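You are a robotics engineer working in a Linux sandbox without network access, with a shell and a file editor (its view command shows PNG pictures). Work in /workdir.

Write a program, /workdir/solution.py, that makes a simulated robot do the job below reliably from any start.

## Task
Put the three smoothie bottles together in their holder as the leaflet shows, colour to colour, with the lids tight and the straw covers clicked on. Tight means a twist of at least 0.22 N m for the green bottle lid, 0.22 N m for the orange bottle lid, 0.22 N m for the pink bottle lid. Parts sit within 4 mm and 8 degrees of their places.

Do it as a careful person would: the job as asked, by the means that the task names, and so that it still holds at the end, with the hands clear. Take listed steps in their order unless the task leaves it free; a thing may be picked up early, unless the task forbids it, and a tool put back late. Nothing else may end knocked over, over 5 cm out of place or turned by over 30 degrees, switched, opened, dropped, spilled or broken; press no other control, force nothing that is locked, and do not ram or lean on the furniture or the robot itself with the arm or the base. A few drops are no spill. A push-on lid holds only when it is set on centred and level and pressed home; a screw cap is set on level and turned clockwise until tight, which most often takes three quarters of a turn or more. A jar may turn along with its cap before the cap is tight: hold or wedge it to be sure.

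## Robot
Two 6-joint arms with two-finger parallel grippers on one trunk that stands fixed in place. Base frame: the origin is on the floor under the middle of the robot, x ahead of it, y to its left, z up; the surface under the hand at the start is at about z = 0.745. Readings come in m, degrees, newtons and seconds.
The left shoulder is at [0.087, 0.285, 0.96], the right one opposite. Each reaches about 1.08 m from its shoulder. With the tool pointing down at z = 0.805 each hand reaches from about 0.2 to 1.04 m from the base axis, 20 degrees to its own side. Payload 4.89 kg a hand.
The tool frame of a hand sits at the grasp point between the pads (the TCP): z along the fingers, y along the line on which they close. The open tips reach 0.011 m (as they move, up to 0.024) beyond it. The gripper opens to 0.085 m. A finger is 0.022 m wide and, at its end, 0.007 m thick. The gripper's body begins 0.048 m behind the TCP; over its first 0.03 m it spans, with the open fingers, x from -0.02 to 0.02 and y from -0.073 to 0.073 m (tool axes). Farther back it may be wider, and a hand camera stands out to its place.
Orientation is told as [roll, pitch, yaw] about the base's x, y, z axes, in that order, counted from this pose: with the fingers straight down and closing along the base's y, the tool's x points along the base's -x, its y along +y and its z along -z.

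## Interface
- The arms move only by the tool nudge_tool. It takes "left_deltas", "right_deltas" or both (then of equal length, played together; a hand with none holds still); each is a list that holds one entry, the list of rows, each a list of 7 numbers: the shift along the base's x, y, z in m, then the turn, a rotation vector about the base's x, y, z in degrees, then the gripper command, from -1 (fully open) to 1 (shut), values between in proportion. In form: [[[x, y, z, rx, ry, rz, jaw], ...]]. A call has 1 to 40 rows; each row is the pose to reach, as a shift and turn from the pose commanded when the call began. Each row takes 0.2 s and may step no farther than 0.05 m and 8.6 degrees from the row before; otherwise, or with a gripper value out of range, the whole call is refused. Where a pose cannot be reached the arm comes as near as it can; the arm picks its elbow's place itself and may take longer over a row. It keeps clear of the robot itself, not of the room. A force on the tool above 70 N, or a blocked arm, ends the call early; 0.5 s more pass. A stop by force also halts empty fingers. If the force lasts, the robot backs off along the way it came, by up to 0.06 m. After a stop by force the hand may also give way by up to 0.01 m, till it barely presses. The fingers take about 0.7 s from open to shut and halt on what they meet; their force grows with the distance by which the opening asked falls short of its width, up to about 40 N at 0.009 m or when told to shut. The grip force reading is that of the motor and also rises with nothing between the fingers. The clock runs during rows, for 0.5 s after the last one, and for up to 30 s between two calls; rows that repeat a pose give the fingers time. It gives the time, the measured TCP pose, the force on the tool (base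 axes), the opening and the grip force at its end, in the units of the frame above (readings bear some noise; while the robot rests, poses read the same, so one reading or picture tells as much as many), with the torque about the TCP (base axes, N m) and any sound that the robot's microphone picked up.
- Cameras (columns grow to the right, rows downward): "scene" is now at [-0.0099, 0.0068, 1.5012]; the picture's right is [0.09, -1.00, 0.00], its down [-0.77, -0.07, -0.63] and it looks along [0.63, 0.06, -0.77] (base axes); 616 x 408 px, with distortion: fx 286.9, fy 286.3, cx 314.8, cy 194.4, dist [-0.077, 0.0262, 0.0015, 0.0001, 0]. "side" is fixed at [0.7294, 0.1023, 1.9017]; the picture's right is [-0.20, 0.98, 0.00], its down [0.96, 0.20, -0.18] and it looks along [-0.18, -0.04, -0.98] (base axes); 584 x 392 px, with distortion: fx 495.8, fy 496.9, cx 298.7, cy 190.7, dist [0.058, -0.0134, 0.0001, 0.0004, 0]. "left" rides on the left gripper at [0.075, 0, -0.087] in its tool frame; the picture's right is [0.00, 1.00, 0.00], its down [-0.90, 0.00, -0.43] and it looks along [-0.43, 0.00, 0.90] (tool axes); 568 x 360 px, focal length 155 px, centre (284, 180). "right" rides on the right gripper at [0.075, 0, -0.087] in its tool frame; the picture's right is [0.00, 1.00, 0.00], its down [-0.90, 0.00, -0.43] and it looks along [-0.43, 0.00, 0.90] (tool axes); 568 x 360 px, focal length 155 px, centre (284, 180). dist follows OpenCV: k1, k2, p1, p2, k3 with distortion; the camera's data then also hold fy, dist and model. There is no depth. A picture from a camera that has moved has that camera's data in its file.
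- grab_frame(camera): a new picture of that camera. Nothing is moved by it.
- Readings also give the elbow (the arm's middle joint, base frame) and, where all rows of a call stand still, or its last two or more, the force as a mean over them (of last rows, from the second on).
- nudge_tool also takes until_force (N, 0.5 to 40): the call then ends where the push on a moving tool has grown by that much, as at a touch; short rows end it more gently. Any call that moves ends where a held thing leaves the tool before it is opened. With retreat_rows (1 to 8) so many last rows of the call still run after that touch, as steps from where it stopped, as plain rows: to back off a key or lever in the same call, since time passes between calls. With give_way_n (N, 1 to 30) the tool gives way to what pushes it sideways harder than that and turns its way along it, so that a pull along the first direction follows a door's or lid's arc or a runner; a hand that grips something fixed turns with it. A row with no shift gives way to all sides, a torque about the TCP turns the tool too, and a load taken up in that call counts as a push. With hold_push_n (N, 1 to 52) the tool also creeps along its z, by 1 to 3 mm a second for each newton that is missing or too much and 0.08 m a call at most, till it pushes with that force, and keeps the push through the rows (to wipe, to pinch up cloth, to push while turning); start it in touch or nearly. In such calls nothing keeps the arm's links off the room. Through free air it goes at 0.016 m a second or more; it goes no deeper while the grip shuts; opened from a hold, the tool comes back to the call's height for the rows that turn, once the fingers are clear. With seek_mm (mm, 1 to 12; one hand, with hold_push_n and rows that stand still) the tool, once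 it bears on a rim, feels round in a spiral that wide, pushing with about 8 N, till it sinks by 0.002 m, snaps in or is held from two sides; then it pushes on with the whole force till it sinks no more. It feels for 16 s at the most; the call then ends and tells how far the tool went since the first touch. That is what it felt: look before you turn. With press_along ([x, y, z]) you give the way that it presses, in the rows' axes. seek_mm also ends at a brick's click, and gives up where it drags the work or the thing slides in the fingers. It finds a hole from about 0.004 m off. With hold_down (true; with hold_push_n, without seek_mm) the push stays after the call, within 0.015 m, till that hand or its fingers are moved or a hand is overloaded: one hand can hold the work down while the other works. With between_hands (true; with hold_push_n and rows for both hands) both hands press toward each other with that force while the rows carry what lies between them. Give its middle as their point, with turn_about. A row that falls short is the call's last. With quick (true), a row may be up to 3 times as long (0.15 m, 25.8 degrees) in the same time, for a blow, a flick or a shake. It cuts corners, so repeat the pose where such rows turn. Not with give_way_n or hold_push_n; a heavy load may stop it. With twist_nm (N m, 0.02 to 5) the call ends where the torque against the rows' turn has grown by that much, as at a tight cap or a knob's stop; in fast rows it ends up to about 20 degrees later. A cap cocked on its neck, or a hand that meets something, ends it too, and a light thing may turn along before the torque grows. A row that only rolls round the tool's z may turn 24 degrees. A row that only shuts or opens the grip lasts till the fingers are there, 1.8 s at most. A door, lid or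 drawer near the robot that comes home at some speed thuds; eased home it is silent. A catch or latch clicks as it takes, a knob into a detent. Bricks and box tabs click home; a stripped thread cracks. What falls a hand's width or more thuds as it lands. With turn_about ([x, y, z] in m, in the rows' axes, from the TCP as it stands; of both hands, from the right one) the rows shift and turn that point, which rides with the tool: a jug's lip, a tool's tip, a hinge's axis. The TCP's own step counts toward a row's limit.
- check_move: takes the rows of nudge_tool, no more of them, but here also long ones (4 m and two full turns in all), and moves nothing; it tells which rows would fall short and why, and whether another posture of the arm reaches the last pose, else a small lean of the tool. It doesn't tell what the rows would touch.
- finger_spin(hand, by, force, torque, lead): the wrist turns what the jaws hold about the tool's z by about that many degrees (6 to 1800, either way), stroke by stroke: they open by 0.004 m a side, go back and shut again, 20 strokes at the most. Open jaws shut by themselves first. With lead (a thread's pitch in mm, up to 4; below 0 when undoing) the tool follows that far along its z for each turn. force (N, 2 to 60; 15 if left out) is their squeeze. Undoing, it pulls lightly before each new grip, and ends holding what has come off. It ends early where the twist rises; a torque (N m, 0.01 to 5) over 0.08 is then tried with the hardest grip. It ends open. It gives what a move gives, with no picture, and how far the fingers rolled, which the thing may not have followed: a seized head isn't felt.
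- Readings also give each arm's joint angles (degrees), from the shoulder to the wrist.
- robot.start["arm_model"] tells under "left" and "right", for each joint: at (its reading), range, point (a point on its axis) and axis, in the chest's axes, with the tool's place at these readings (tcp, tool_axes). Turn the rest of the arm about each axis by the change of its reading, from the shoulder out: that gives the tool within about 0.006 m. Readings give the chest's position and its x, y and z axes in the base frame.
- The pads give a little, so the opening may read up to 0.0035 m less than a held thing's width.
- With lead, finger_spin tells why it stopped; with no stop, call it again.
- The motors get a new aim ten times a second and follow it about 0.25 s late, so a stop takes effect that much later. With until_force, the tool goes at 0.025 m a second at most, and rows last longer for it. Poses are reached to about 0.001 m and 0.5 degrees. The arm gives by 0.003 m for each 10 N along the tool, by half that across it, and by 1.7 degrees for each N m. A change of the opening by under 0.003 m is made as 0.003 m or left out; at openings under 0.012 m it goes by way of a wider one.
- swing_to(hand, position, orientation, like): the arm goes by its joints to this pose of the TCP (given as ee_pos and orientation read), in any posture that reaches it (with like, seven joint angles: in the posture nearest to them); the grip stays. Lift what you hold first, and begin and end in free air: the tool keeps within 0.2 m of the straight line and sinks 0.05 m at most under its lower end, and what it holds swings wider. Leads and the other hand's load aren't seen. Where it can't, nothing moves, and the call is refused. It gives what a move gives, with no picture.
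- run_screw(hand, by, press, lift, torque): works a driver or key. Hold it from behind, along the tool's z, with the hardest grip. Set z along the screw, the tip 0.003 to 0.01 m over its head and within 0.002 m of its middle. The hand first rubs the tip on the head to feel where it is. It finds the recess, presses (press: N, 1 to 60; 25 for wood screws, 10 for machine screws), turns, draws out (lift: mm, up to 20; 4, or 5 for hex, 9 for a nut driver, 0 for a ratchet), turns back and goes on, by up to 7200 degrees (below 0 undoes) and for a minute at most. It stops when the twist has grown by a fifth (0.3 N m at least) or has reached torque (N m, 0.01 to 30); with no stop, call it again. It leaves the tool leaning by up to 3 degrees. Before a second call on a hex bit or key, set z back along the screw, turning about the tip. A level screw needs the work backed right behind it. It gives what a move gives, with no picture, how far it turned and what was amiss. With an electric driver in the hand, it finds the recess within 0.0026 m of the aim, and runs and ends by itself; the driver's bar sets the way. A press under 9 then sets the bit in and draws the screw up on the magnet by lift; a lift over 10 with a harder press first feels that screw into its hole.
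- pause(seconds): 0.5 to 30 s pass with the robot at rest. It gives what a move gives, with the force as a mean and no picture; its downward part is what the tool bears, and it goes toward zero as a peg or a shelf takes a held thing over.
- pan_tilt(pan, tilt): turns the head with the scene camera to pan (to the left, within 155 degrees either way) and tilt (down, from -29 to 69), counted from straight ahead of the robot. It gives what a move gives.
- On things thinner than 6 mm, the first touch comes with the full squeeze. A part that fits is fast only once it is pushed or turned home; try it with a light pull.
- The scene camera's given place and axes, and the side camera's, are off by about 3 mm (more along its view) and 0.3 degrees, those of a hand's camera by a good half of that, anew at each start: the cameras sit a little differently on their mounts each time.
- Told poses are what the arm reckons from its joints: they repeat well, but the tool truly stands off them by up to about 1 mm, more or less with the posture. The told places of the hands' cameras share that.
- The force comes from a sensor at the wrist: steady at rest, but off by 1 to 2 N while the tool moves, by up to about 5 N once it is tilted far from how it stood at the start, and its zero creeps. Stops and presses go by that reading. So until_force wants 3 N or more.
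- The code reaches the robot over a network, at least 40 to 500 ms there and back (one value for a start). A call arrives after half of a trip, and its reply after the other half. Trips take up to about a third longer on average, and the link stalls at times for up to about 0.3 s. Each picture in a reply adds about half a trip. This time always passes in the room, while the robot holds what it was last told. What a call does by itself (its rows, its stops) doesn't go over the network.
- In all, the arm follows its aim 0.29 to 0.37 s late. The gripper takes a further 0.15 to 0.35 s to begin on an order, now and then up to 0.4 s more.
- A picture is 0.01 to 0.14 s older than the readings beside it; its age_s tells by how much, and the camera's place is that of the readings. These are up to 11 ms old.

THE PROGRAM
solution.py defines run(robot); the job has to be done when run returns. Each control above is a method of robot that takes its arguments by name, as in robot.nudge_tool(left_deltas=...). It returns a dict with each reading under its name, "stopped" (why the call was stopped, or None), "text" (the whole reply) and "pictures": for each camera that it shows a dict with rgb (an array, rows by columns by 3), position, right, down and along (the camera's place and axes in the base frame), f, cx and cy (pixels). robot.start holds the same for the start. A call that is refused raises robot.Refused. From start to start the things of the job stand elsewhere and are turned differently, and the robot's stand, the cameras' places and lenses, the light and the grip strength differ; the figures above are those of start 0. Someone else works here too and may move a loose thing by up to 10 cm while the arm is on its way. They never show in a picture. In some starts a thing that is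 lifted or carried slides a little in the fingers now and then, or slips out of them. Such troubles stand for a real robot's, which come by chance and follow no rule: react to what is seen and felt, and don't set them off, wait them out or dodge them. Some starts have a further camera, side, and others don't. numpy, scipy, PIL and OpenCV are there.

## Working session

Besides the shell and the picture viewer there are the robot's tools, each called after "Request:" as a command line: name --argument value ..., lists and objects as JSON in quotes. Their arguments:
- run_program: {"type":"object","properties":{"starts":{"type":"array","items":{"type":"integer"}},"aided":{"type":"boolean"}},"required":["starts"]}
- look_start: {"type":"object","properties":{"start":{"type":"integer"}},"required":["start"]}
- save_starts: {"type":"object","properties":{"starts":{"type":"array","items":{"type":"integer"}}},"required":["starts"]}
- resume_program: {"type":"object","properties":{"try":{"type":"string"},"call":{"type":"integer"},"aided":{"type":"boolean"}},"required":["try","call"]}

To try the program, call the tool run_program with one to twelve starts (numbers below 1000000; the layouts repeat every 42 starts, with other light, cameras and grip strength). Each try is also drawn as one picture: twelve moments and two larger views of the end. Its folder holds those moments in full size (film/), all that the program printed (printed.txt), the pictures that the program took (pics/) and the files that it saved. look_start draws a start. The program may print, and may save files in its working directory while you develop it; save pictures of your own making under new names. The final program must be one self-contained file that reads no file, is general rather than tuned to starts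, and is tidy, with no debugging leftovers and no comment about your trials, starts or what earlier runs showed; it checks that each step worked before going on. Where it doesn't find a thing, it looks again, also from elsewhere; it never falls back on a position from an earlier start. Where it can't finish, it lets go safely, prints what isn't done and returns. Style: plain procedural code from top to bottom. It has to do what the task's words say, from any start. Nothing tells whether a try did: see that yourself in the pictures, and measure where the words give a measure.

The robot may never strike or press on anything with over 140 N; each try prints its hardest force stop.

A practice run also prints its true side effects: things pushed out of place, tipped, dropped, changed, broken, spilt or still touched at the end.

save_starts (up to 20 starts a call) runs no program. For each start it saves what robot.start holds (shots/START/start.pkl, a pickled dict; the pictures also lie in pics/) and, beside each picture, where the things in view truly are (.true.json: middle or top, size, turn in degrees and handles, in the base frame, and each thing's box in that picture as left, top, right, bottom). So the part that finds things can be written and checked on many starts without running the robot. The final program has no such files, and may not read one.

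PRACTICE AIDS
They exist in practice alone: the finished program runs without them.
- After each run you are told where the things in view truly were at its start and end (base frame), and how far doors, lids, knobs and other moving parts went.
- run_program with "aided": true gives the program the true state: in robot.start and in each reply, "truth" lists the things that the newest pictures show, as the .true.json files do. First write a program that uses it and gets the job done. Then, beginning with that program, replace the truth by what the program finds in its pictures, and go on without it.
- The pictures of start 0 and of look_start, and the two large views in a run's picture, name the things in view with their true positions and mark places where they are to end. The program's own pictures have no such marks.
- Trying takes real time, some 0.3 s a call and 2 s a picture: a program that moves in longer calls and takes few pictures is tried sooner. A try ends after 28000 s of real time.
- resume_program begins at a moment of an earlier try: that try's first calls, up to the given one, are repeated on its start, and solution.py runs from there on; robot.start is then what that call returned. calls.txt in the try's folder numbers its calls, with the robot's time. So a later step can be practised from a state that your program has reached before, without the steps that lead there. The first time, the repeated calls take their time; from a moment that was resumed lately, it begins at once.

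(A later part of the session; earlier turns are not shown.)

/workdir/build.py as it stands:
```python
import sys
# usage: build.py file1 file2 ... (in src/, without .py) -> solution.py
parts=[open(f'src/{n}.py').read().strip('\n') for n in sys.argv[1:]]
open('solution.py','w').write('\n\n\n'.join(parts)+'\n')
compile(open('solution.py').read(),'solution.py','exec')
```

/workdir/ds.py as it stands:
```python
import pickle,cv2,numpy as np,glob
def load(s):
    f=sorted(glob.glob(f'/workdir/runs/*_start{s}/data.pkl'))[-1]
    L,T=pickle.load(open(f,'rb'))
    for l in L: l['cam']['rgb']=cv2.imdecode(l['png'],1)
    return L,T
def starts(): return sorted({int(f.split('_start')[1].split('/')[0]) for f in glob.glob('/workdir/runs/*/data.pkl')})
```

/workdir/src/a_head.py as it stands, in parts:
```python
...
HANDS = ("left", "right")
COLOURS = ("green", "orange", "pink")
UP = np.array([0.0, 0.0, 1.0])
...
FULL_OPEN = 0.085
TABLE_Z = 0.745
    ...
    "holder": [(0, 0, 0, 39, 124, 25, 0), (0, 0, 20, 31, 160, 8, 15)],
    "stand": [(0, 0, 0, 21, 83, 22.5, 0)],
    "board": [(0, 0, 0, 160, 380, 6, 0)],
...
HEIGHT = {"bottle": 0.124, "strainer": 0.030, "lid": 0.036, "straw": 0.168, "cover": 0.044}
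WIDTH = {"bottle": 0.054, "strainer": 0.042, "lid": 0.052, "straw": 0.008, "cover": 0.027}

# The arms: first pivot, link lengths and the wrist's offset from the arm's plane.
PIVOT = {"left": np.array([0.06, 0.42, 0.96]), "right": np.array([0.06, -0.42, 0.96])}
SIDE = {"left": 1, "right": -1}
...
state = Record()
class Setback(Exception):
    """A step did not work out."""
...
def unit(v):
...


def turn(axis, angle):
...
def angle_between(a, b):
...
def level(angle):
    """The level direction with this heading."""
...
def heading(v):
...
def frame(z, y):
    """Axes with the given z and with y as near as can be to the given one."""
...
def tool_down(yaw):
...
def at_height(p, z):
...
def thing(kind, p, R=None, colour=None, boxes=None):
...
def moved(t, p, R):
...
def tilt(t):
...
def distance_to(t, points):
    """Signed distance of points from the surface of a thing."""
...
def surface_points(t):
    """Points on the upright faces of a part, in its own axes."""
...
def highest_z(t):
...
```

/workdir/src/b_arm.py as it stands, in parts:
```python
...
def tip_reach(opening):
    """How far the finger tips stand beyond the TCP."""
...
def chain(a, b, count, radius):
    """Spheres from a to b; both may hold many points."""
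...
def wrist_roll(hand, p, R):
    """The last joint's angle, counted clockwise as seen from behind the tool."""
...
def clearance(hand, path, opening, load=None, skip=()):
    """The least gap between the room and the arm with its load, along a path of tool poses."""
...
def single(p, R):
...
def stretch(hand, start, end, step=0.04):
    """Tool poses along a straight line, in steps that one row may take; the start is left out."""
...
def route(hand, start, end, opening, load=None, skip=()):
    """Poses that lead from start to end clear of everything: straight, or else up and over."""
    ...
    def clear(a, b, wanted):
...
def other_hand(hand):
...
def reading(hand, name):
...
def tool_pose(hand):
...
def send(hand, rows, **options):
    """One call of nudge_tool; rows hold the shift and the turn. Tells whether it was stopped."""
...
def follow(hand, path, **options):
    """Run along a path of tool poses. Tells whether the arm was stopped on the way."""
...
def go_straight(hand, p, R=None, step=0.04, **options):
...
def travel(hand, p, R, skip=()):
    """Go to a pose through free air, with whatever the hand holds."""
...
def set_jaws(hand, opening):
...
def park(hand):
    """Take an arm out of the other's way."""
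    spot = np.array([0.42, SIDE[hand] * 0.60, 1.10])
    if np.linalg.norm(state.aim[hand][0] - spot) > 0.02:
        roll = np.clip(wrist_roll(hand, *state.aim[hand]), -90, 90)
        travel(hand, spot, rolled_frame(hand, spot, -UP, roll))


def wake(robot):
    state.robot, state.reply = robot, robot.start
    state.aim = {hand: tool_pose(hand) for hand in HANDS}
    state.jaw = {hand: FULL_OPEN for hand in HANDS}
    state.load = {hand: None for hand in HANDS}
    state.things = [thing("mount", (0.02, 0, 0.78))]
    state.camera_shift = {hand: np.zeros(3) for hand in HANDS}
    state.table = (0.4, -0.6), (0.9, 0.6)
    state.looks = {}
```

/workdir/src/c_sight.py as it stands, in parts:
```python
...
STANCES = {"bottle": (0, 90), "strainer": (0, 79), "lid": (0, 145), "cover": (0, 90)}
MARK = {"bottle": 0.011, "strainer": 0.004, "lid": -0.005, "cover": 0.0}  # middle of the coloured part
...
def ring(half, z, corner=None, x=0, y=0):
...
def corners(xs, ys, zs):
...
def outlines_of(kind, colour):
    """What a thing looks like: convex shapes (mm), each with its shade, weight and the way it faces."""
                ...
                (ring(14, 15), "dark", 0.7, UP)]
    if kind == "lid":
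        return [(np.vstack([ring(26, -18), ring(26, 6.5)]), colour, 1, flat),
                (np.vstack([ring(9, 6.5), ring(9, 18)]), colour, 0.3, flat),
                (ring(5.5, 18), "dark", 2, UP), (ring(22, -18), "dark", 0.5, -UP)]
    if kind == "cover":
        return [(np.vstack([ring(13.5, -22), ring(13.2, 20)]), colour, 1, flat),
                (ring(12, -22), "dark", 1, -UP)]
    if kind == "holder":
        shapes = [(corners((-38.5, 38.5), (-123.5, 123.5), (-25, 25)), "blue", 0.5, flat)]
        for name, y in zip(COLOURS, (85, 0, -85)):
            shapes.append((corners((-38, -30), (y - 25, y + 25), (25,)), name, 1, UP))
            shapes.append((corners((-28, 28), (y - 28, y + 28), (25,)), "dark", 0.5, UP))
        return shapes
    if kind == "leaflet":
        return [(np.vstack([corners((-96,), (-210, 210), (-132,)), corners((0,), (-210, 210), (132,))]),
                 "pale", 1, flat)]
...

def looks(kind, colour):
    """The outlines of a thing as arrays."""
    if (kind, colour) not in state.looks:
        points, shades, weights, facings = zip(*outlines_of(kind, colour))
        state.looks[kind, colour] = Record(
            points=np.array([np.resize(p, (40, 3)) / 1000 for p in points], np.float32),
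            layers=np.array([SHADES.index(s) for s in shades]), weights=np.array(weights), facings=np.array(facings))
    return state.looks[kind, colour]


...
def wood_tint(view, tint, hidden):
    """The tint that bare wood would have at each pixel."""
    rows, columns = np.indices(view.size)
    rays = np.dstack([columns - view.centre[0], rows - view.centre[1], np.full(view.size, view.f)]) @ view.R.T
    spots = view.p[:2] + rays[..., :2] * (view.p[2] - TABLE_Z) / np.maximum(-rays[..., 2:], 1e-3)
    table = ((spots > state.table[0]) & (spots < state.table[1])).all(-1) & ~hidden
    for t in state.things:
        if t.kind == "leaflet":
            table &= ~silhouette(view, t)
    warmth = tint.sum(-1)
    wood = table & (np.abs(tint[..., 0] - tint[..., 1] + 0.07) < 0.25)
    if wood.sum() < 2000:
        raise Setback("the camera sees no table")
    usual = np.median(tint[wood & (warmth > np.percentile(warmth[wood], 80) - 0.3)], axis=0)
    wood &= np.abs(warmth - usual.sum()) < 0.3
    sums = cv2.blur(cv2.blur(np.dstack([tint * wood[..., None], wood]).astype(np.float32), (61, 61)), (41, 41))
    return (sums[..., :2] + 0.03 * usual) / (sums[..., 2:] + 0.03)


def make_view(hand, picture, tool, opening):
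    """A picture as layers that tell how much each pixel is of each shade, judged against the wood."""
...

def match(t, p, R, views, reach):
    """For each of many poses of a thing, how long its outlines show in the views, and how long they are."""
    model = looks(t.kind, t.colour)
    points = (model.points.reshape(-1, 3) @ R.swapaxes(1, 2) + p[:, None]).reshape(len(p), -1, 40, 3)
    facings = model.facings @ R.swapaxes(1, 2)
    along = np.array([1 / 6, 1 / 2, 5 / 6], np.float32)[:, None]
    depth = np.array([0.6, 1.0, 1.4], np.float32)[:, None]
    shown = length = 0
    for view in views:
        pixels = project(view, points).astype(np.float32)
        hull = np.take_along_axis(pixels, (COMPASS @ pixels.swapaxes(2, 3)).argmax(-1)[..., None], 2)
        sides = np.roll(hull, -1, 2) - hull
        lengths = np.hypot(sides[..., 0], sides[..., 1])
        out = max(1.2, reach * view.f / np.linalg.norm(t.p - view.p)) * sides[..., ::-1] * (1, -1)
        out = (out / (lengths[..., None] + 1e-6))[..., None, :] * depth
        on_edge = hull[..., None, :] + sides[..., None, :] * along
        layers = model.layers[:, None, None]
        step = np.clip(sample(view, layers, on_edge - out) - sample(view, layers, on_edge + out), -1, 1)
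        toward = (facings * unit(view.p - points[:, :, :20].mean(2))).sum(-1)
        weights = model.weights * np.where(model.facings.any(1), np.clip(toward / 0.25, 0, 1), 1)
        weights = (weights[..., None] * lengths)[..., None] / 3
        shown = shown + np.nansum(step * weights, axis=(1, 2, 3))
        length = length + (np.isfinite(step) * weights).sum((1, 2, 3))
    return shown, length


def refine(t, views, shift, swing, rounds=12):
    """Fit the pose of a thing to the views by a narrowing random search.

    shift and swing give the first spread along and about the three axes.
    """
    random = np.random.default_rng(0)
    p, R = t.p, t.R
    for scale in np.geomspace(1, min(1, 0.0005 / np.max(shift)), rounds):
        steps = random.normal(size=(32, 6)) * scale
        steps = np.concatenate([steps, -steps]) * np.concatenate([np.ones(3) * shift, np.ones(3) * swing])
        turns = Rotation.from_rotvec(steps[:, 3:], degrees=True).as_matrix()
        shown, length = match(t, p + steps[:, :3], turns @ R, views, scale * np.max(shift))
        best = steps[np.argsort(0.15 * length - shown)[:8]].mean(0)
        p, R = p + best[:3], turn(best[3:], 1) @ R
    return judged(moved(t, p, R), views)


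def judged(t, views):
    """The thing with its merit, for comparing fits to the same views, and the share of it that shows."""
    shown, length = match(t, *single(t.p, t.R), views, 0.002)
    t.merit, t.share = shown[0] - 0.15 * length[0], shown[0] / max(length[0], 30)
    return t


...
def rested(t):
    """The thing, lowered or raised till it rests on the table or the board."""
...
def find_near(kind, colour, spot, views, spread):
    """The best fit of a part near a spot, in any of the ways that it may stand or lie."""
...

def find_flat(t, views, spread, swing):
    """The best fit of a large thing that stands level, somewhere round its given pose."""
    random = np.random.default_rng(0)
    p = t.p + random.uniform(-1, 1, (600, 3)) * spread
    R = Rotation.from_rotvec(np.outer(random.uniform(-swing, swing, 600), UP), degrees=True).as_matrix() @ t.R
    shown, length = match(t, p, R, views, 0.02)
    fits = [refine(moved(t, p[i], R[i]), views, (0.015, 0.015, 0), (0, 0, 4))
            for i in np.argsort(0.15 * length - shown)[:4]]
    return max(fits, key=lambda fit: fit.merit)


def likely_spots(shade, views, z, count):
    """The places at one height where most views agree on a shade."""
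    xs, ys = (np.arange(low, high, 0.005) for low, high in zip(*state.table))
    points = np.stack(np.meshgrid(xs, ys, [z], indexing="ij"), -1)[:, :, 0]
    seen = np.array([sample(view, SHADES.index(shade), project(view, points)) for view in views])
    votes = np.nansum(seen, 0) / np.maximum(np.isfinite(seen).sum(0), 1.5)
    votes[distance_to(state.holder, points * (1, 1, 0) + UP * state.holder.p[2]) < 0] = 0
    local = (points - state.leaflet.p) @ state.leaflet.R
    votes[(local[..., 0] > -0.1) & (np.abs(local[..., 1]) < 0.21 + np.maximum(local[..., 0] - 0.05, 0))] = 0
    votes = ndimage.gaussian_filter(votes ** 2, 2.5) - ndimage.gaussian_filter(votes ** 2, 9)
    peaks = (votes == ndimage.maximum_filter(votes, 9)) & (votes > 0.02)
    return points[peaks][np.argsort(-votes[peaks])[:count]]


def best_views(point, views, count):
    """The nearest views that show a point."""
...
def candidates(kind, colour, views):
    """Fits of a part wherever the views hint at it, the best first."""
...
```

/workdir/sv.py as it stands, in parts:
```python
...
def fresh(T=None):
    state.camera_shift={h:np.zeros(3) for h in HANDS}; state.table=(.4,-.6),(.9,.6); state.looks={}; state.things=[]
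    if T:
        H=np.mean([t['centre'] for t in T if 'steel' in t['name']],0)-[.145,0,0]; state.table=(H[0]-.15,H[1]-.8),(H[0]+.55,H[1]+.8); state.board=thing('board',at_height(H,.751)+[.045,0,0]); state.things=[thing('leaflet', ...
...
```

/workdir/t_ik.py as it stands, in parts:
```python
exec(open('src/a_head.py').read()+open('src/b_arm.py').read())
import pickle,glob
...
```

View /workdir/v/a.jpg

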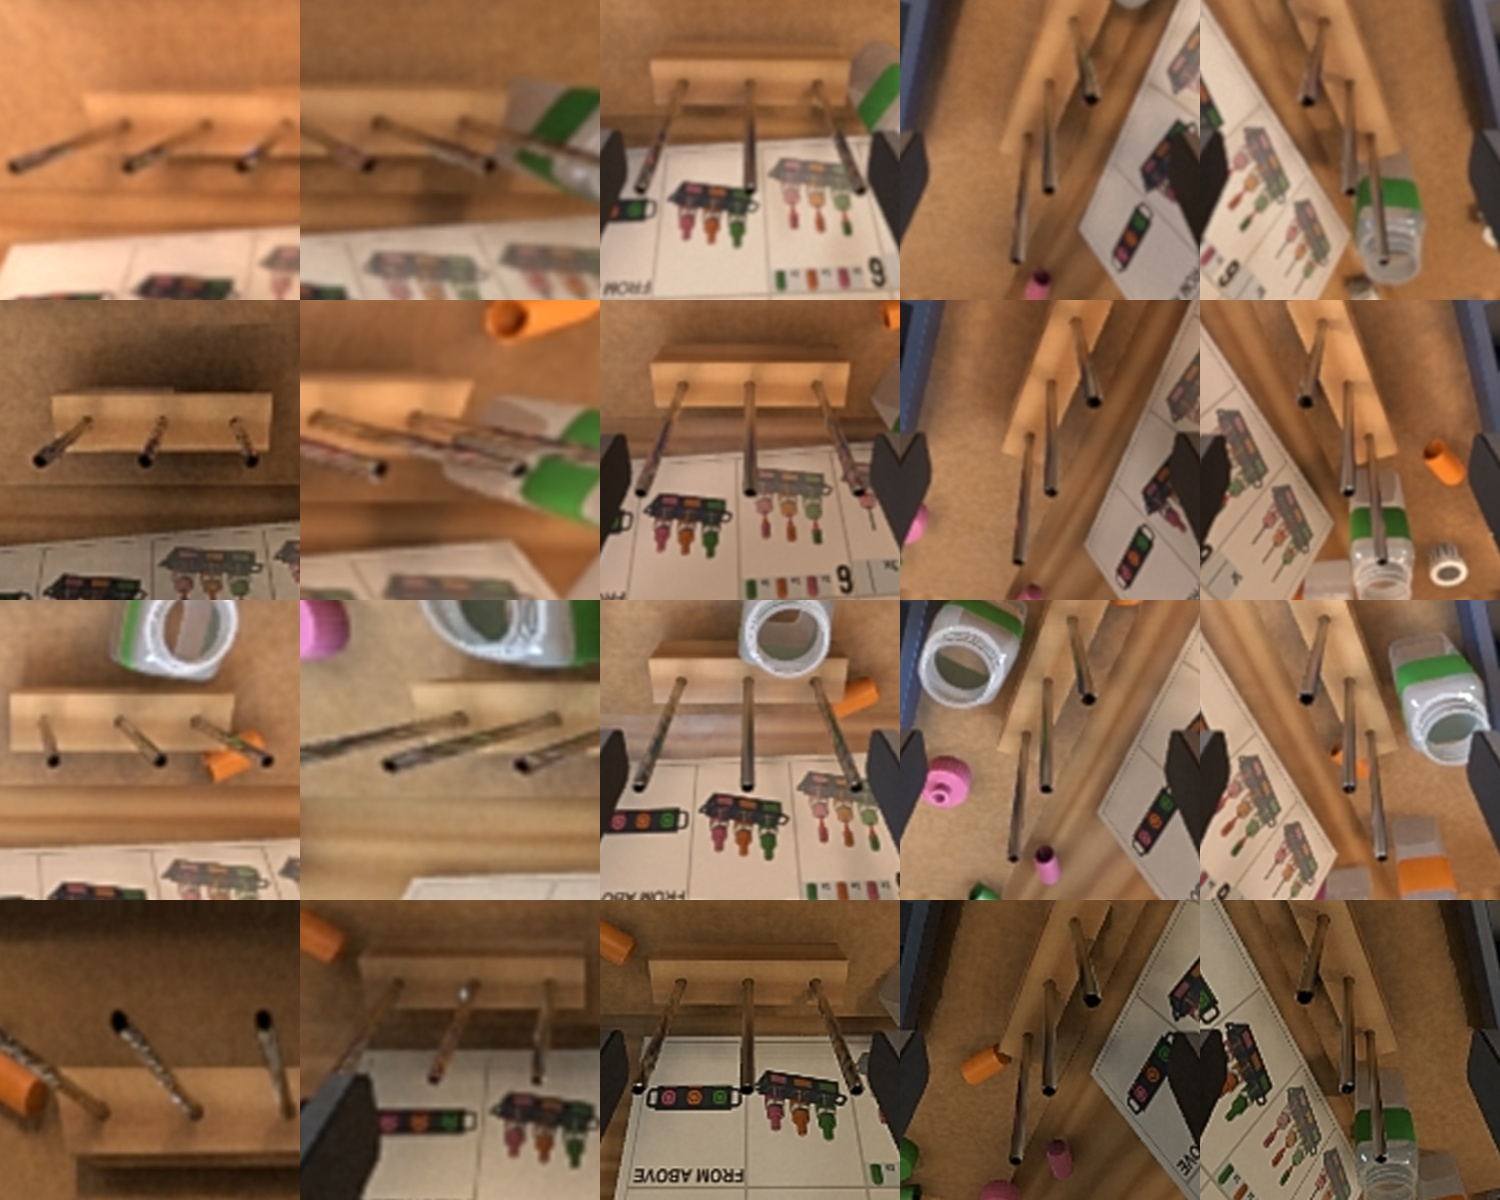

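```bash
cd /workdir; python - <<'E'
s=open('src/c_sight.py').read()
a=s.index('    if kind == "holder":'); b=s.index('def looks(')
s=s[:a]+'''    if kind == "straw":
        return [(np.vstack([ring(4, -38), ring(4, 84)]), "dark", 1, flat), (ring(3.5, 84), "dark", 3, UP)]
    if kind == "stand":
        return [(points + 1000 * place, *rest) for place in STRAW_PLACES for points, *rest in outlines_of("straw", None)]
    if kind == "pocket":
        return [(corners((-28.3, 28.3), (-28.3, 28.3), (25,)), "dark", 1, UP)]
    if kind == "holder":
        shapes = [(corners((-38.5, 38.5), (-124, 124), (-25, 25)), "blue", 0.3, flat)]
        for name, place in POCKETS.items():
            shapes.append((corners((-38, -29.5), (-24.5, 24.5), (25,)) + 1000 * place, name, 1, UP))
            shapes.append((outlines_of("pocket", None)[0][0] + 1000 * place, "dark", 0.5, UP))
        return shapes
    return [(np.vstack([corners((-96,), (-210, 210), (-132,)), corners((0,), (-210, 210), (132,))]), "pale", 1, flat)]


'''+s[b:]
s=s.replace('''    if wood.sum() < 2000:
        raise Setback("the camera sees no table")
    usual = np.median(tint[wood & (warmth > np.percentile(warmth[wood], 80) - 0.3)], axis=0)
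''','''    if wood.sum() > 4000:
        state.wood[view.hand] = np.median(tint[wood & (warmth > np.percentile(warmth[wood], 80) - 0.3)], axis=0)
    usual = state.wood[view.hand]
''')
a=s.index('def refine('); b=s.index('def judged(')
s=s[:a]+'''def refine(t, views, shift, swing, rounds=12, axes=np.eye(3)):
    """Fit the pose of a thing to the views by a narrowing random search.

    shift and swing give the first spread along and about the three axes.
    """
    random = np.random.default_rng(0)
    p, R = t.p, t.R
    for scale in np.geomspace(1, 0.0005 / np.max(shift), rounds):
        steps = random.normal(size=(2, 32, 3)) * scale
        steps = np.concatenate([steps, -steps], 1)
        shifts, turns = (steps[0] * shift) @ axes.T, (steps[1] * swing) @ axes.T
        turned = Rotation.from_rotvec(turns, degrees=True).as_matrix() @ R
        shown, length = match(t, p + shifts, turned, views, scale * np.max(shift))
        best = np.argsort(0.15 * length - shown)[:8]
        p, R = p + shifts[best].mean(0), turn(turns[best].mean(0), 1) @ R
    return judged(moved(t, p, R), views)


'''+s[b:]
s=s.replace('def find_flat(t, views, spread, swing):','def find_flat(t, views, spread, swing, reach):').replace('match(t, p, R, views, 0.02)','match(t, p, R, views, reach)').replace('(0.015, 0.015, 0), (0, 0, 4))','(0.7 * reach, 0.7 * reach, 0), (0, 0, 4))')
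s=s.replace('''    votes[(local[..., 0] > -0.1)''','''    votes[(local[..., 0] > -0.1)''')
open('src/c_sight.py','w').write(s)

s=open('src/a_head.py').read()
s=s.replace('''# The arms: first''','''POCKETS = dict(zip(COLOURS, np.array([(0, 0.085, 0), (0, 0, 0), (0, -0.085, 0)])))
STRAW_PLACES = np.array([(0, y, 0.0615) for y in (0.055, 0, -0.055)])
CAMERA = np.array([0.075, 0.0, -0.087])

# The arms: first''').replace('''"cover": 0.027}

POCKETS''','''"cover": 0.027}
POCKETS''').replace('''    "stand": [''','''    "pocket": [(0, 0, 0, 28, 28, 25, 0)],
    "stand": [''')
open('src/a_head.py','w').write(s)
s=open('src/b_arm.py').read()
s=s.replace('''    state.looks = {}''','''    state.wood = {hand: np.array([0.35, 0.45]) for hand in HANDS}
    state.looks = {}''').replace('SIDE[hand] * 0.60','SIDE[hand] * 0.52')
open('src/b_arm.py','w').write(s)
s=open('sv.py').read()
s=s.replace("state.looks={};","state.looks={}; state.wood={h:np.array([.35,.45]) for h in HANDS};")
open('sv.py','w').write(s)
E
cat > src/d_look.py <<'E'
# ---------------------------------------------------------------- looking round

# The share of its outlines that a part has to show, to count as seen.
SHOWING = {"bottle": 0.22, "strainer": 0.32, "lid": 0.45, "straw": 0.22, "cover": 0.40}


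def take_view(hand):
    picture = state.robot.grab_frame(camera=hand)["pictures"][hand]
    return make_view(hand, picture, tool_pose(hand), reading(hand, "opening"))


def loose(kind=None, colour=None):
    """The known parts that are not yet fitted."""
    return [t for t in state.things if t.kind in HEIGHT and not t.fitted and kind in (None, t.kind)
            and (colour is None or t.colour in (None, colour))]


def forget(t):
    state.things = [other for other in state.things if other is not t]


def overlaps(t, others):
    points = 0.7 * surface_points(t) @ t.R.T + t.p
    return any(distance_to(other, points).min() < -0.003 for other in others if other.kind != "board")


def believed(fit):
    """A fitted pose, put straight and on the table where it nearly is so."""
    if tilt(fit) < 8:
        fit = moved(fit, fit.p, frame(UP, fit.R[:, 1]))
    resting = rested(fit)
    return resting if abs(resting.p[2] - fit.p[2]) < 0.008 else fit


def look_from_above(hand, p, yaw):
    """A view from high up, in a list that is empty if the arm can't get there."""
    try:
        travel(hand, at_height(p, TABLE_Z + 0.355), tool_down(yaw))
    except Setback:
        return []
    return [take_view(hand)]


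def overview(yaw, shift):
    """Views of the whole table from both hands."""
    views = []
    for hand in HANDS:
        park(other_hand(hand))
        for x, y in ((0, 0.40), (0.17, 0.40), (0.17, 0.12), (0, 0.12)):
            p = state.board.p + (x - 0.045, SIDE[hand] * (y + shift), 0)
            views += look_from_above(hand, np.minimum(p, (0.75, 1, 1)), yaw)
    return views


def find_holder():
    """Find the holder, and with it the table and the board that it stands on."""
    park("right")
    views = []
    for x, y in ((0.62, 0.10), (0.48, 0.0), (0.70, 0.25), (0.55, -0.15)):
        views += look_from_above("left", (x, y), 0)
        holder = find_flat(thing("holder", (0.55, 0, TABLE_Z + 0.037)), views, (0.25, 0.3, 0), 12, 0.02)
        if holder.share > 0.3:
            break
    else:
        raise Setback("the holder is not to be seen")
    x, y = holder.p[:2]
    state.holder = holder
    state.board = thing("board", (x + 0.045, y, TABLE_Z + 0.006))
    state.table = (x - 0.17, y - 0.78), (x + 0.50, y + 0.78)
    state.things += [holder, state.board, thing("wall", (x, y - 0.88, 1)),
                     thing("wall", (x + 0.70, y, 1), turn(UP, 90))]


def find_furniture(views):
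    """Find the leaflet and the stand with its straws, both behind the holder."""
    behind = at_height(state.holder.p, TABLE_Z)
    state.leaflet = find_flat(thing("leaflet", behind + (0.35, 0, 0.1325)), views, (0.08, 0.2, 0), 10, 0.02)
    stand = thing("stand", behind + (0.145, 0, 0.0345))
    stand = find_flat(stand, best_views(stand.p, views, 4), (0.04, 0.04, 0), 2, 0.004)
    state.things += [state.leaflet, stand]
    state.things += [thing("straw", stand.p + stand.R @ place) for place in STRAW_PLACES]


def find_parts(views, wanted, doubted=()):
    """Add the wanted parts (kind, colour, how many) that the views show, but none at a doubted place."""
    for kind, colour, count in wanted:
        for fit in map(believed, candidates(kind, colour, views) if count else ()):
            if (count and fit.share > 0.85 * SHOWING[kind] and not overlaps(fit, state.things)
                    and not any(t.kind == kind and np.linalg.norm(t.p - fit.p) < 0.02 for t in doubted)):
                state.things.append(fit)
                count -= 1


def missing():
    """The parts whose places are not known, each as kind, colour and how many."""
    known = [(t.kind, t.colour) for t in state.things + list(state.load.values()) if t is not None]
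    wanted = [(kind, colour, 1) for kind in ("bottle", "lid", "cover") for colour in COLOURS] + [("strainer", None, 3)]
    return [(kind, colour, count - known.count((kind, colour))) for kind, colour, count in wanted]


def survey():
    find_holder()
    views = overview(0, 0)
    find_furniture(views)
    find_parts(views, missing())


def search_again(attempt):
    """Look over the table anew, from other places, for the parts that are missing."""
    views = overview((0, 70, -70)[attempt % 3], (0.04, -0.04)[attempt % 2])
    follow_holder(views)
    keep_track(views, loose())
    find_parts(views, missing(), state.doubted if attempt else ())


def keep_track(views, parts):
    """Correct the poses of parts that these views show, and find those that have been moved."""
    gone = []
    for t in parts:
        near = [view for view in best_views(t.p, views, 4) if in_sight(t, t.p, view.p)]
        if t.kind != "straw" and len(near) >= 3:
            fit = refine(t, near, 0.004, 6, 8)
            if fit.share > 0.85 * SHOWING[t.kind]:
                fit = believed(fit)
                t.p, t.R = fit.p, fit.R
            elif fit.share < 0.5 * SHOWING[t.kind]:
                forget(t)
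                gone.append((t.kind, t.colour, 1))
    find_parts(views, gone)


def follow_holder(views):
    """Find the holder anew and take all that is fitted along with it."""
    holder = state.holder
    fit = refine(holder, views, (0.004, 0.004, 0), (0, 0, 2))
    if fit.share < 0.2:
        fit = find_flat(holder, views, (0.12, 0.12, 0), 40, 0.02)
    if fit.share < 0.2:
        raise Setback("the holder is not to be seen")
    change = fit.R @ holder.R.T
    for t in state.things:
        if t.fitted:
            t.p, t.R = fit.p + change @ (t.p - holder.p), change @ t.R
    holder.p, holder.R = fit.p, fit.R


def in_sight(t, point, camera):
    ray = chain(point, camera, 30, 0)[3:, :3]
    return all(distance_to(other, ray).min() > 0.002 for other in state.things
               if other is not t and other.kind != "straw")


def view_pose(hand, t, point, azimuth):
    """The nearest free pose from which the camera sees a point from about this side."""
    lowest = TABLE_Z + (0.17 if loose("bottle") else 0)
    for slope in (0.55, 0.25):
        for rise in (0.16, 0.20, 0.24, 0.29, 0.35):
            for side in azimuth + np.array([0, -20, 20]):
                camera, R = point + rise * (UP + slope * level(side)), tool_down(side + 180)
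                p = camera - R @ CAMERA
                if p[2] > lowest and clearance(hand, single(p, R), FULL_OPEN) >= 0.02 and in_sight(t, point, camera):
                    return p, R
    return None


def views_round(hand, t, azimuths):
    """Close views of a part from several sides."""
    point = t.p + t.R[:, 2] * (0.07 if t.kind == "straw" and tilt(t) < 45 else 0)
    poses = [pose for pose in (view_pose(hand, t, point, azimuth) for azimuth in azimuths) if pose]
    poses.sort(key=lambda pose: wrist_roll(hand, *pose), reverse=bool(wrist_roll(hand, *state.aim[hand]) > 0))
    views = []
    for pose in poses:
        if route(hand, state.aim[hand], pose, FULL_OPEN):
            travel(hand, *pose)
            views.append(take_view(hand))
    if len(views) < 2:
        raise Setback(f"the {t.kind} can't be seen from two sides")
    return views


def study(hand, t):
    """Measure a loose part from all round, and its neighbours with it."""
    first = heading(t.R[:, 2]) if tilt(t) > 45 else 45
    views = views_round(hand, t, first + np.array([0, 90, 180, 270]))
    if t.kind == "straw":
        fit = refine(t, views, (0.004, 0.004, 0), 0)
    else:
        fit = believed(find_near(t.kind, t.colour, t.p + MARK[t.kind] * t.R[:, 2], views, 0.006))
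    forget(t)
    if fit.share < SHOWING[t.kind] or (t.kind != "straw" and overlaps(fit, [o for o in state.things if o.fitted])):
        state.doubted.append(t)
        keep_track(views, loose())
        find_parts(views, [(t.kind, t.colour, 1)] if t.kind != "straw" else [])
        raise Setback(f"the {t.kind} is not where it was")
    t.p, t.R = fit.p, fit.R
    state.things.append(t)
    keep_track(views, [other for other in loose() if other is not t and np.linalg.norm(other.p - t.p) < 0.25])


def overhead_pose(hand, point, R):
    """The lowest free pose with the camera straight over a point."""
    load = state.load[hand]
    for rise in np.arange(0.13, 0.36, 0.02):
        p = point + rise * UP - R @ CAMERA
        if clearance(hand, single(p, R), WIDTH[load.kind] if load else FULL_OPEN, load) >= 0.02:
            return p, R
    raise Setback(f"the {hand} hand can't look from above")


def calibrate(hand):
    """Find where the hand's camera truly sits, from two opposite views of the holder's middle pocket."""
    park(other_hand(hand))
    seen = []
    for yaw in (-90, 90):
        travel(hand, *overhead_pose(hand, state.holder.p + 0.12 * UP, tool_down(yaw)))
        view = take_view(hand)
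        follow_holder([view])
        pocket = thing("pocket", state.holder.p, state.holder.R)
        seen.append(refine(pocket, [view], (0.002, 0.002, 0), (0, 0, 1)).p)
    shift = view.tool[1].T @ (seen[0] - seen[1]) / 2
    if np.linalg.norm(shift) > 0.007:
        raise Setback("the holder did not keep still")
    state.camera_shift[hand] += shift
E
cat > src/e_work.py <<'E'
# ---------------------------------------------------------------- taking and setting down

# Where a part is gripped: the point on its axis, and how far the finger tips go beyond that point.
GRIP = {"bottle": (0.012, 0.010), "strainer": (0.011, 0.006), "lid": (-0.005, 0.006),
        "straw": (0.064, 0.006), "cover": (0.002, 0.005)}
ROOM = 0.0025  # the least gap between the hand and anything else


def steer(hand, p, R=None):
    """Go a short way, and then make good what the arm is off by."""
    go_straight(hand, p, R)


def feel_down(hand, depth, slow=((0, 1),)):
    """Go down until something is touched, slowly over the given stretches. Tells whether it was."""
    p, R = state.aim[hand]
    steps = [0.0]
    while steps[-1] < depth:
        near = any(low - 0.004 <= steps[-1] <= high for low, high in slow)
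        steps.append(min(depth, steps[-1] + (0.002 if near else 0.005)))
    return follow(hand, (p - np.outer(steps[1:], UP), np.array([R] * (len(steps) - 1))), until_force=4)


def rise(hand, height):
    if go_straight(hand, state.aim[hand][0] + height * UP):
        raise Setback(f"the {hand} hand was stopped while it rose")


def grasps(t, pitch):
    """Ways to grip a part with the fingers pitched so much from its axis: tool pose and the part in it."""
    axis = t.R[:, 2]
    if t.kind == "bottle":
        closings = [side * y for y in t.R.T[:2] for side in (1, -1) if abs(y[2]) < 0.4]
    elif tilt(t) < 8:
        closings = [level(a) for a in range(0, 360, 15)]
    else:
        swings = (0, -30, 30, -60, 60, 90) if tilt(t) < 35 and pitch == 0 else (0,)
        closings = [side * turn(axis, a) @ unit(np.cross(UP, axis)) for a in swings for side in (1, -1)]
    along, beyond = GRIP[t.kind]
    for y in closings:
        part = frame(axis, y)
        upper = part[:, 0] * (1 if part[2, 0] >= 0 else -1)
        z = -(axis * np.cos(np.radians(pitch)) + upper * np.sin(np.radians(pitch)))
        if z[2] < -0.45:
            R = frame(z, y)
            p = t.p + along * axis + (beyond - tip_reach(WIDTH[t.kind])) * z
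            yield p, R, moved(t, R.T @ (t.p - p), R.T @ part)


def best_grasps(hand, t, pitches):
    """The grasps that the hand has room for, the best first."""
    found = []
    width = WIDTH[t.kind]
    for pitch in pitches:
        for p, R, load in grasps(t, pitch):
            for spare in (0.016, 0.008):
                gap = min(clearance(hand, single(p, R), width, skip=[t]), 0.02)
                if gap >= ROOM:
                    way_in = stretch(hand, (p + 0.06 * UP, R), (p, R), 0.01)
                    gap = min(gap, clearance(hand, way_in, width + spare, skip=[t]))
                if gap >= ROOM and clearance(hand, way_in, width + spare) > 0.002:
                    worth = (min(gap, 0.01) + 0.3 * spare + 0.01 * R[2, 2] ** 2 - 0.00003 * abs(pitch - pitches[0])
                             - 0.00001 * abs(wrist_roll(hand, p, R) - wrist_roll(hand, *state.aim[hand])))
                    found.append(Record(p=p, R=R, load=load, opening=width + spare, worth=worth))
                    break
    return sorted(found, key=lambda grasp: -grasp.worth)


def holding_pose(load, p, R):
    """The tool's pose that brings what it holds to this pose."""
    tool = R @ load.R.T
    return p - tool @ load.p, tool


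def held_thing(hand):
    p, R = tool_pose(hand)
    load = state.load[hand]
    return moved(load, p + R @ load.p, R @ load.R)


def free_spots(near, kind, skip=()):
    """Level places on the board or the table with room round them, the handiest first."""
    board = state.board
    points = corners(np.arange(-0.12, 0.16, 0.02), np.arange(-0.52, 0.53, 0.02), (0,)) + board.p
    edge = np.abs(distance_to(thing("board", board.p, boxes=board.boxes + (0, 0, 0, 0, 0, 1, 0)), points))
    points = points[edge > WIDTH[kind] / 2 + 0.015] + 0.03 * UP
    room = np.min([distance_to(t, points) for t in state.things
                   if t is not board and not any(t is other for other in skip)], 0) - WIDTH[kind] / 2
    worth = np.minimum(room, 0.07) - 0.15 * np.linalg.norm((points - near)[:, :2], axis=1)
    spots = []
    for i in np.argsort(-worth):
        if room[i] > 0.025 and len(spots) < 8 and all(np.linalg.norm(points[i] - spot) > 0.05 for spot in spots):
            spots.append(points[i])
    return spots


def resting_pose(hand, load, R, spots, skip=()):
    """A tool pose that sets the load down at one of the spots, turned as R but for its heading."""
    wide = WIDTH[load.kind] + 0.016
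    for spot in spots:
        poses = [holding_pose(load, t.p, t.R) for t in
                 (rested(moved(load, spot, turn(UP, yaw) @ R)) for yaw in range(0, 360, 20))]
        poses.sort(key=lambda pose: angle_between(pose[1][:, 2], state.aim[hand][1][:, 2])
                   + 0.3 * abs(wrist_roll(hand, *pose)))
        for p, tool in poses:
            if (clearance(hand, single(p, tool), WIDTH[load.kind], skip=skip) > 0.004
                    and clearance(hand, stretch(hand, (p + 0.10 * UP, tool), (p + 0.012 * UP, tool), 0.02),
                                  wide, skip=skip) > 0.015
                    and clearance(hand, single(p + 0.02 * UP, tool), wide, load, skip) > 0.015):
                return p, tool
    return None


def leaning(R, lean):
    """The nearest turn of a part at which its axis leans so much."""
    axis = R[:, 2]
    return turn(unit(np.cross(UP, axis)), lean - angle_between(axis, UP)) @ R


def plan_shift(hand, t):
    """How to stand a part up, or else to bring it to where that can be done: a grasp and a resting pose."""
    spots = free_spots(t.p, t.kind, [t])
    lean = tilt(t)
    options = [(0, (0, 15, 30) if lean < 45 else (lean - 45, lean - 55, lean - 35, lean - 60, lean - 30))]
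    if lean > 115:
        options.append((30, (lean - 55,)) if t.kind == "lid" else (STANCES[t.kind][1], (lean - 50, lean - 40)))
    if lean > 45:
        options.append((STANCES[t.kind][1] if lean < 115 else lean, (lean, lean - 20, lean + 20, lean + 40)))
    for new_lean, pitches in options:
        for grasp in best_grasps(hand, t, pitches)[:6]:
            rest = resting_pose(hand, grasp.load, leaning(grasp.R @ grasp.load.R, new_lean), spots, [t])
            if rest:
                return grasp, rest
    raise Setback(f"the {hand} hand has no room to take the {t.kind}")


def seen_in_hand(hand, view):
    """The held part as the view shows it, in the tool's axes."""
    p, R = view.tool
    fit = refine(held_thing(hand), [view], (0.003, 0, 0.003), (0, 4, 0), axes=R)
    return moved(fit, R.T @ (fit.p - p), R.T @ fit.R)


def check_grip(hand):
    if abs(reading(hand, "opening") - WIDTH[state.load[hand].kind] + 0.001) > 0.0035:
        raise Setback(f"the {state.load[hand].kind} is not in the fingers as it should be")


def check_load(hand, view):
    """Make sure that the held part sits in the fingers as it did when it was gripped."""
    check_grip(hand)
    if state.load[hand].kind == "straw":
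        return
    then, now = state.first_seen, seen_in_hand(hand, view)
    note("in hand", now.kind, (now.p - then.p).round(4) * 1000, round(angle_between(now.R[:, 2], then.R[:, 2]), 1), round(now.share, 2))
    if np.linalg.norm(now.p - then.p) > 0.004 or angle_between(now.R[:, 2], then.R[:, 2]) > 6:
        raise Setback(f"the {now.kind} has slid in the fingers")


def take(hand, t, grasp):
    """Grip a part and lift it clear."""
    hover = 0.035 if t.kind != "bottle" else 0.05
    state.jaw[hand] = FULL_OPEN if clearance(hand, single(grasp.p + hover * UP, grasp.R), FULL_OPEN) > 0.01 else grasp.opening
    travel(hand, grasp.p + hover * UP, grasp.R)
    fit = refine(t, [take_view(hand)], (0.003, 0.003, 0), 0, 8)
    note("before grasp", t.kind, (fit.p - t.p).round(4) * 1000, round(fit.share, 2))
    if t.kind != "straw" and (fit.share < 0.6 * SHOWING[t.kind] or np.linalg.norm(fit.p - t.p) > 0.006):
        raise Setback(f"the {t.kind} has moved")
    set_jaws(hand, grasp.opening)
    if feel_down(hand, hover, ()) and tool_pose(hand)[0][2] > grasp.p[2] + 0.002:
        raise Setback(f"the fingers met something on their way to the {t.kind}")
    p, R = tool_pose(hand)
    load = moved(grasp.load, R.T @ (t.p - p) * (1, 0, 1), grasp.load.R)
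    set_jaws(hand, max(WIDTH[t.kind] - 0.012, 0))
    note("gripped", t.kind, reading(hand, "opening"), reading(hand, "grasp_force"), reading(hand, "ft_force"))
    if abs(reading(hand, "opening") - WIDTH[t.kind] + 0.001) > 0.0035:
        set_jaws(hand, grasp.opening)
        raise Setback(f"the fingers did not get the {t.kind}")
    forget(t)
    state.load[hand] = load
    state.first_seen = seen_in_hand(hand, take_view(hand))
    note("first seen", (state.first_seen.p - load.p).round(4) * 1000, round(angle_between(state.first_seen.R[:, 2], load.R[:, 2]), 1), round(state.first_seen.share, 2))
    rise(hand, 0.07 if t.kind == "straw" else 0.02)
    check_grip(hand)


def let_go(hand):
    """Open the fingers and draw them up, clear of the part. Gives the part as it was left."""
    t = held_thing(hand)
    state.load[hand] = None
    set_jaws(hand, min(WIDTH[t.kind] + 0.014, FULL_OPEN))
    state.things.append(t)
    rise(hand, max(highest_z(t) + 0.04 - state.aim[hand][0][2], 0.03))
    state.jaw[hand] = FULL_OPEN
    return t


def set_down(hand, p, R):
    """Bring the held part to a resting pose, feel for the table and leave it there."""
    travel(hand, p + 0.025 * UP, R)
    check_grip(hand)
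    if not feel_down(hand, 0.035, ((0.018, 1),)):
        note("no touch")
    note("set down", round((tool_pose(hand)[0][2] - p[2]) * 1000, 1))
    t = let_go(hand)
    t.p = rested(t).p


# ---------------------------------------------------------------- fitting

# Over the table: the middle of each part when it is home, and the top of what it goes into.
SEAT = {"bottle": 0.079, "strainer": 0.134, "lid": 0.1475, "straw": 0.105, "cover": 0.176}
ENTRY = {"bottle": 0.062, "strainer": 0.141, "lid": 0.149, "straw": 0.166, "cover": 0.189}
# How far over its seat a part may be when the hand can take it no farther by a light push.
SLACK = {"bottle": 0.006, "strainer": 0.008, "lid": 0.0105, "straw": 0.012, "cover": 0.008}
AIM_AT = {"strainer": "bottle", "lid": "strainer", "straw": "lid", "cover": "lid"}
PECKS = [(0, 0)] + [r * level(a)[:2] for r, count in ((0.0014, 8), (0.0028, 12)) for a in np.arange(count) * 360 / count]


def pocket_place(colour):
    return state.holder.p + state.holder.R @ POCKETS[colour]


def seat_turns(hand, load, colour):
    """The turns at which the hand can bring its load to a seat, the best first."""
    seat = at_height(pocket_place(colour), TABLE_Z + SEAT[load.kind])
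    stack = [t for t in state.things if t.fitted and t.pocket == colour]
    found = []
    for yaw in (90, -90, 0, 180) if load.kind == "bottle" else range(0, 360, 15):
        R = turn(UP, yaw) @ state.holder.R
        p, tool = holding_pose(load, seat, R)
        gap = clearance(hand, single(p, tool), WIDTH[load.kind] + 0.014, skip=stack)
        high = p + (HEIGHT[load.kind] + 0.03) * UP
        if gap > ROOM and clearance(hand, single(high - tool[:, 0] * CAMERA[0], tool), 0.03, skip=stack) > ROOM:
            roll = wrist_roll(hand, p, tool)
            awkward = abs(roll + 135) if load.kind == "lid" else 0.1 * abs(roll - wrist_roll(hand, *state.aim[hand]))
            found.append((min(gap, 0.015) - 0.0001 * awkward, R))
    return [R for _, R in sorted(found, key=lambda item: -item[0])]


def aim(hand, colour, R):
    """Look at the seat from straight above. Gives its middle and the turn for the held part."""
    load = state.load[hand]
    for _ in range(3):
        before, facing = pocket_place(colour), state.holder.R
        point = at_height(before, TABLE_Z + ENTRY[load.kind])
        travel(hand, *overhead_pose(hand, point, R @ load.R.T))
        view = take_view(hand)
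        check_load(hand, view)
        follow_holder([view])
        R = state.holder.R @ facing.T @ R
        if load.kind == "bottle":
            mark = refine(thing("pocket", pocket_place(colour), state.holder.R), [view], (0.002, 0.002, 0), (0, 0, 1))
        else:
            mark = refine(fitted(AIM_AT[load.kind], colour), [view], (0.003, 0.003, 0), 0)
        note("aim", load.kind, mark.p.round(4), round(mark.share, 2), "holder", ((pocket_place(colour) - mark.p) * 1000).round(1), round(heading(state.holder.R[:, 0]), 1))
        if mark.share > 0.15 and np.linalg.norm((mark.p - before)[:2]) < 0.012:
            return mark.p, R
    raise Setback(f"the seat for the {load.kind} is not to be seen")


def fitted(kind, colour):
    return next((t for t in state.things if t.fitted and t.kind == kind and t.pocket == colour), None)


def bring_over(hand, p, R):
    """Bring the held part's lower end to a point, and make good what the arm is off by."""
    load = state.load[hand]
    half = HEIGHT[load.kind] / 2
    go_straight(hand, *holding_pose(load, p + half * UP, R))
    for _ in range(2):
        t = held_thing(hand)
        miss = (p - t.p + half * t.R[:, 2]) * (1, 1, 0)
        note("miss", (miss * 1000).round(1), round(tilt(t), 2))
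        if np.linalg.norm(miss) < 0.0005:
            return
        go_straight(hand, state.aim[hand][0] + 0.7 * miss)


def lower_in(hand, middle, R):
    """Lower the held part into its seat, trying round about if it meets a rim."""
    load = state.load[hand]
    start = at_height(middle, TABLE_Z + ENTRY[load.kind] + 0.005)
    seat_z = TABLE_Z + SEAT[load.kind]
    travel(hand, *holding_pose(load, start + (HEIGHT[load.kind] / 2 + 0.018) * UP, R))
    check_load(hand, take_view(hand))
    for offset in PECKS:
        bring_over(hand, start + (*offset, 0), R)
        depth = held_thing(hand).p[2] - seat_z
        touched = feel_down(hand, depth + 0.004, ((0, 0.010), (depth - SLACK[load.kind], 1)))
        check_grip(hand)
        over = held_thing(hand).p[2] - seat_z
        note("lowered", load.kind, touched, round(over * 1000, 1), reading(hand, "ft_force"), state.reply["stopped"])
        if over < SLACK[load.kind]:
            return
        rise(hand, depth - over)
    raise Setback(f"the {load.kind} does not go in")


def roll_by(hand, angle, step, **options):
    """Roll the tool clockwise about its own axis. Gives whether it was stopped, and how far it went."""
    p, R = state.aim[hand]
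    before = wrist_roll(hand, *tool_pose(hand))
    angles = np.linspace(0, angle, int(np.ceil(abs(angle) / step)) + 1)[1:]
    stopped = send(hand, [(0, 0, 0, *(R[:, 2] * a)) for a in angles], **options)
    q, Q = tool_pose(hand)
    state.aim[hand] = at_height(p, q[2]), frame(R[:, 2], Q[:, 1])
    return stopped, wrist_roll(hand, q, Q) - before


def grip_anew(hand):
    """Let go of the lid, roll back and grip it again."""
    grip = state.jaw[hand]
    height = state.aim[hand][0][2] + 0.0003 * max(reading(hand, "ft_force")[2], 0)
    set_jaws(hand, WIDTH["lid"] + 0.010)
    go_straight(hand, at_height(state.aim[hand][0], state.aim[hand][0][2]))
    roll_by(hand, max(-140 - wrist_roll(hand, *state.aim[hand]), -240), 20)
    set_jaws(hand, grip)
    check_grip(hand)


def screw_on(hand):
    """Turn the lid down stroke by stroke, then tighten it while pressing the holder on to the board."""
    turned = 0
    for _ in range(6):
        stroke = min(240, 160 - wrist_roll(hand, *state.aim[hand]))
        stopped, angle = roll_by(hand, stroke, 12, hold_push_n=12, twist_nm=0.15)
        turned += angle
        note("stroke", stopped, round(angle), round(held_thing(hand).p[2], 4), reading(hand, "ft_force"), reading(hand, "ft_torque"))
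        if stopped:
            break
        grip_anew(hand)
    if wrist_roll(hand, *state.aim[hand]) > 120:
        grip_anew(hand)
    stopped, angle = roll_by(hand, 40, 2, hold_push_n=20, twist_nm=0.4)
    note("tighten", stopped, round(angle), round(turned), round(held_thing(hand).p[2], 4), reading(hand, "ft_force"), reading(hand, "ft_torque"), state.reply["stopped"])


def click_on(hand):
    """Press the cover home."""
    send(hand, np.zeros((10, 6)), hold_push_n=30)
    state.aim[hand] = tool_pose(hand)
    note("press", round(held_thing(hand).p[2], 4), reading(hand, "ft_force"), state.reply["stopped"])


def check_seated(hand, t):
    """Make sure by sight that a part sits in its place."""
    views = views_round(hand, t, heading(state.aim[hand][1][:, 0]) + np.array([0, 110, -110]))
    fit = refine(t, views, 0.003, 0 if t.kind == "straw" else 4)
    note("seated", t.kind, ((fit.p - t.p) * 1000).round(1), round(tilt(fit), 1), round(fit.share, 2))


def fit_held(hand, colour):
    """Fit the held part at the holder's pocket of this colour."""
    kind = state.load[hand].kind
    turns = seat_turns(hand, state.load[hand], colour)
    if not turns:
        raise Setback(f"the {hand} hand has no room at the {colour} pocket")
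    middle, R = aim(hand, colour, turns[0])
    lower_in(hand, middle, R)
    if kind == "lid":
        screw_on(hand)
    if kind == "cover":
        click_on(hand)
    t = let_go(hand)
    t.p, t.R, t.fitted, t.pocket = at_height(middle, TABLE_Z + SEAT[kind]), R, True, colour
    check_seated(hand, t)


def next_step(kind, colour, hand=None):
    """Fit a part if it can be taken from above, or else bring it nearer to that."""
    place = pocket_place(colour)
    t = min(loose(kind, colour), key=lambda t: np.linalg.norm(t.p - place))
    hand = hand or ("left" if 2 * t.p[1] + place[1] > 0 else "right")
    park(other_hand(hand))
    study(hand, t)
    note("studied", kind, colour, hand, t.p.round(4), round(tilt(t)))
    options = best_grasps(hand, t, (0,)) if tilt(t) < 8 else []
    if options:
        take(hand, t, options[0])
        fit_held(hand, colour)
    else:
        grasp, rest = plan_shift(hand, t)
        take(hand, t, grasp)
        set_down(hand, *rest)


def recover():
    """After a setback, set down what a hand still holds and bring it into free air."""
    for hand in HANDS:
        load = state.load[hand]
        if load and reading(hand, "opening") > WIDTH[load.kind] - 0.006:
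            t = held_thing(hand)
            rest = resting_pose(hand, load, t.R, free_spots(t.p, t.kind))
            if rest:
                set_down(hand, *rest)
        state.load[hand] = None
        if clearance(hand, single(*state.aim[hand]), state.jaw[hand]) < 0.015:
            rise(hand, 0.06)
        state.jaw[hand] = FULL_OPEN


def assemble(kind, colour):
    searches = 0
    for _ in range(8):
        try:
            if loose(kind, colour):
                next_step(kind, colour)
            else:
                search_again(searches)
                searches += 1
        except Setback as setback:
            note("SETBACK", kind, colour, setback, state.reply["stopped"])
            recover()
        if fitted(kind, colour):
            return


def run(robot):
    wake(robot)
    state.doubted = []
    survey()
    for hand in HANDS[::-1]:
        calibrate(hand)
    for kind in HEIGHT:
        for colour in COLOURS:
            assemble(kind, colour)
            if not fitted(kind, colour):
                print("not done", kind, colour)
                return
    for hand in HANDS:
        park(hand)
E
cat > src/dev_log.py <<'E'
import pickle, time, traceback
_LOG=[]; _out=[]; _calls=[0]
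def note(*a):
    _out.append('%4d %6.1f '%(_calls[0],state.reply['t'])+' '.join(map(str,a)))
class _Robot:
    def __init__(s,r): s.r=r; s.start=r.start; s.Refused=r.Refused
    def __getattr__(s,n):
        def call(**k):
            _calls[0]+=1
            r=getattr(s.r,n)(**k)
            extra=[l for l in r['text'].split('\n') if not l.startswith(('left_','right_','t:','chest','head'))] if n!='grab_frame' else []
            if extra: note('  text',extra)
            if n=='grab_frame':
                h=k['camera']; c=r['pictures'][h]
                if h in HANDS: _LOG.append(dict(call=_calls[0],tag=[f.name for f in traceback.extract_stack()[-6:-1]],hand=h,pose=tool_pose(h),opening=reading(h,'opening'),truth=r.get('truth'),load=state.load[h],shift=state.camera_shift[h].copy(),cam={k:v for k,v in c.items() if k!='rgb'},png=cv2.imencode('.png',c['rgb'])[1]))
            return r
        return call
_run=run
def run(robot):
    try: _run(_Robot(robot))
    except Exception: _out.append(traceback.format_exc())
    finally:
        open('log.txt','w').write('\n'.join(_out)+'\n')
        pickle.dump((_LOG,state.things),open('views.pkl','wb'))
        print('fitted',sum(t.fitted for t in state.things),'setbacks',sum('SETBACK' in l for l in _out),'CRASH' if 'Traceback' in _out[-1] else '','cpu %d'%time.process_time())
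E
python build.py a_head b_arm c_sight d_look e_work dev_log
```

```text
(no output)
```

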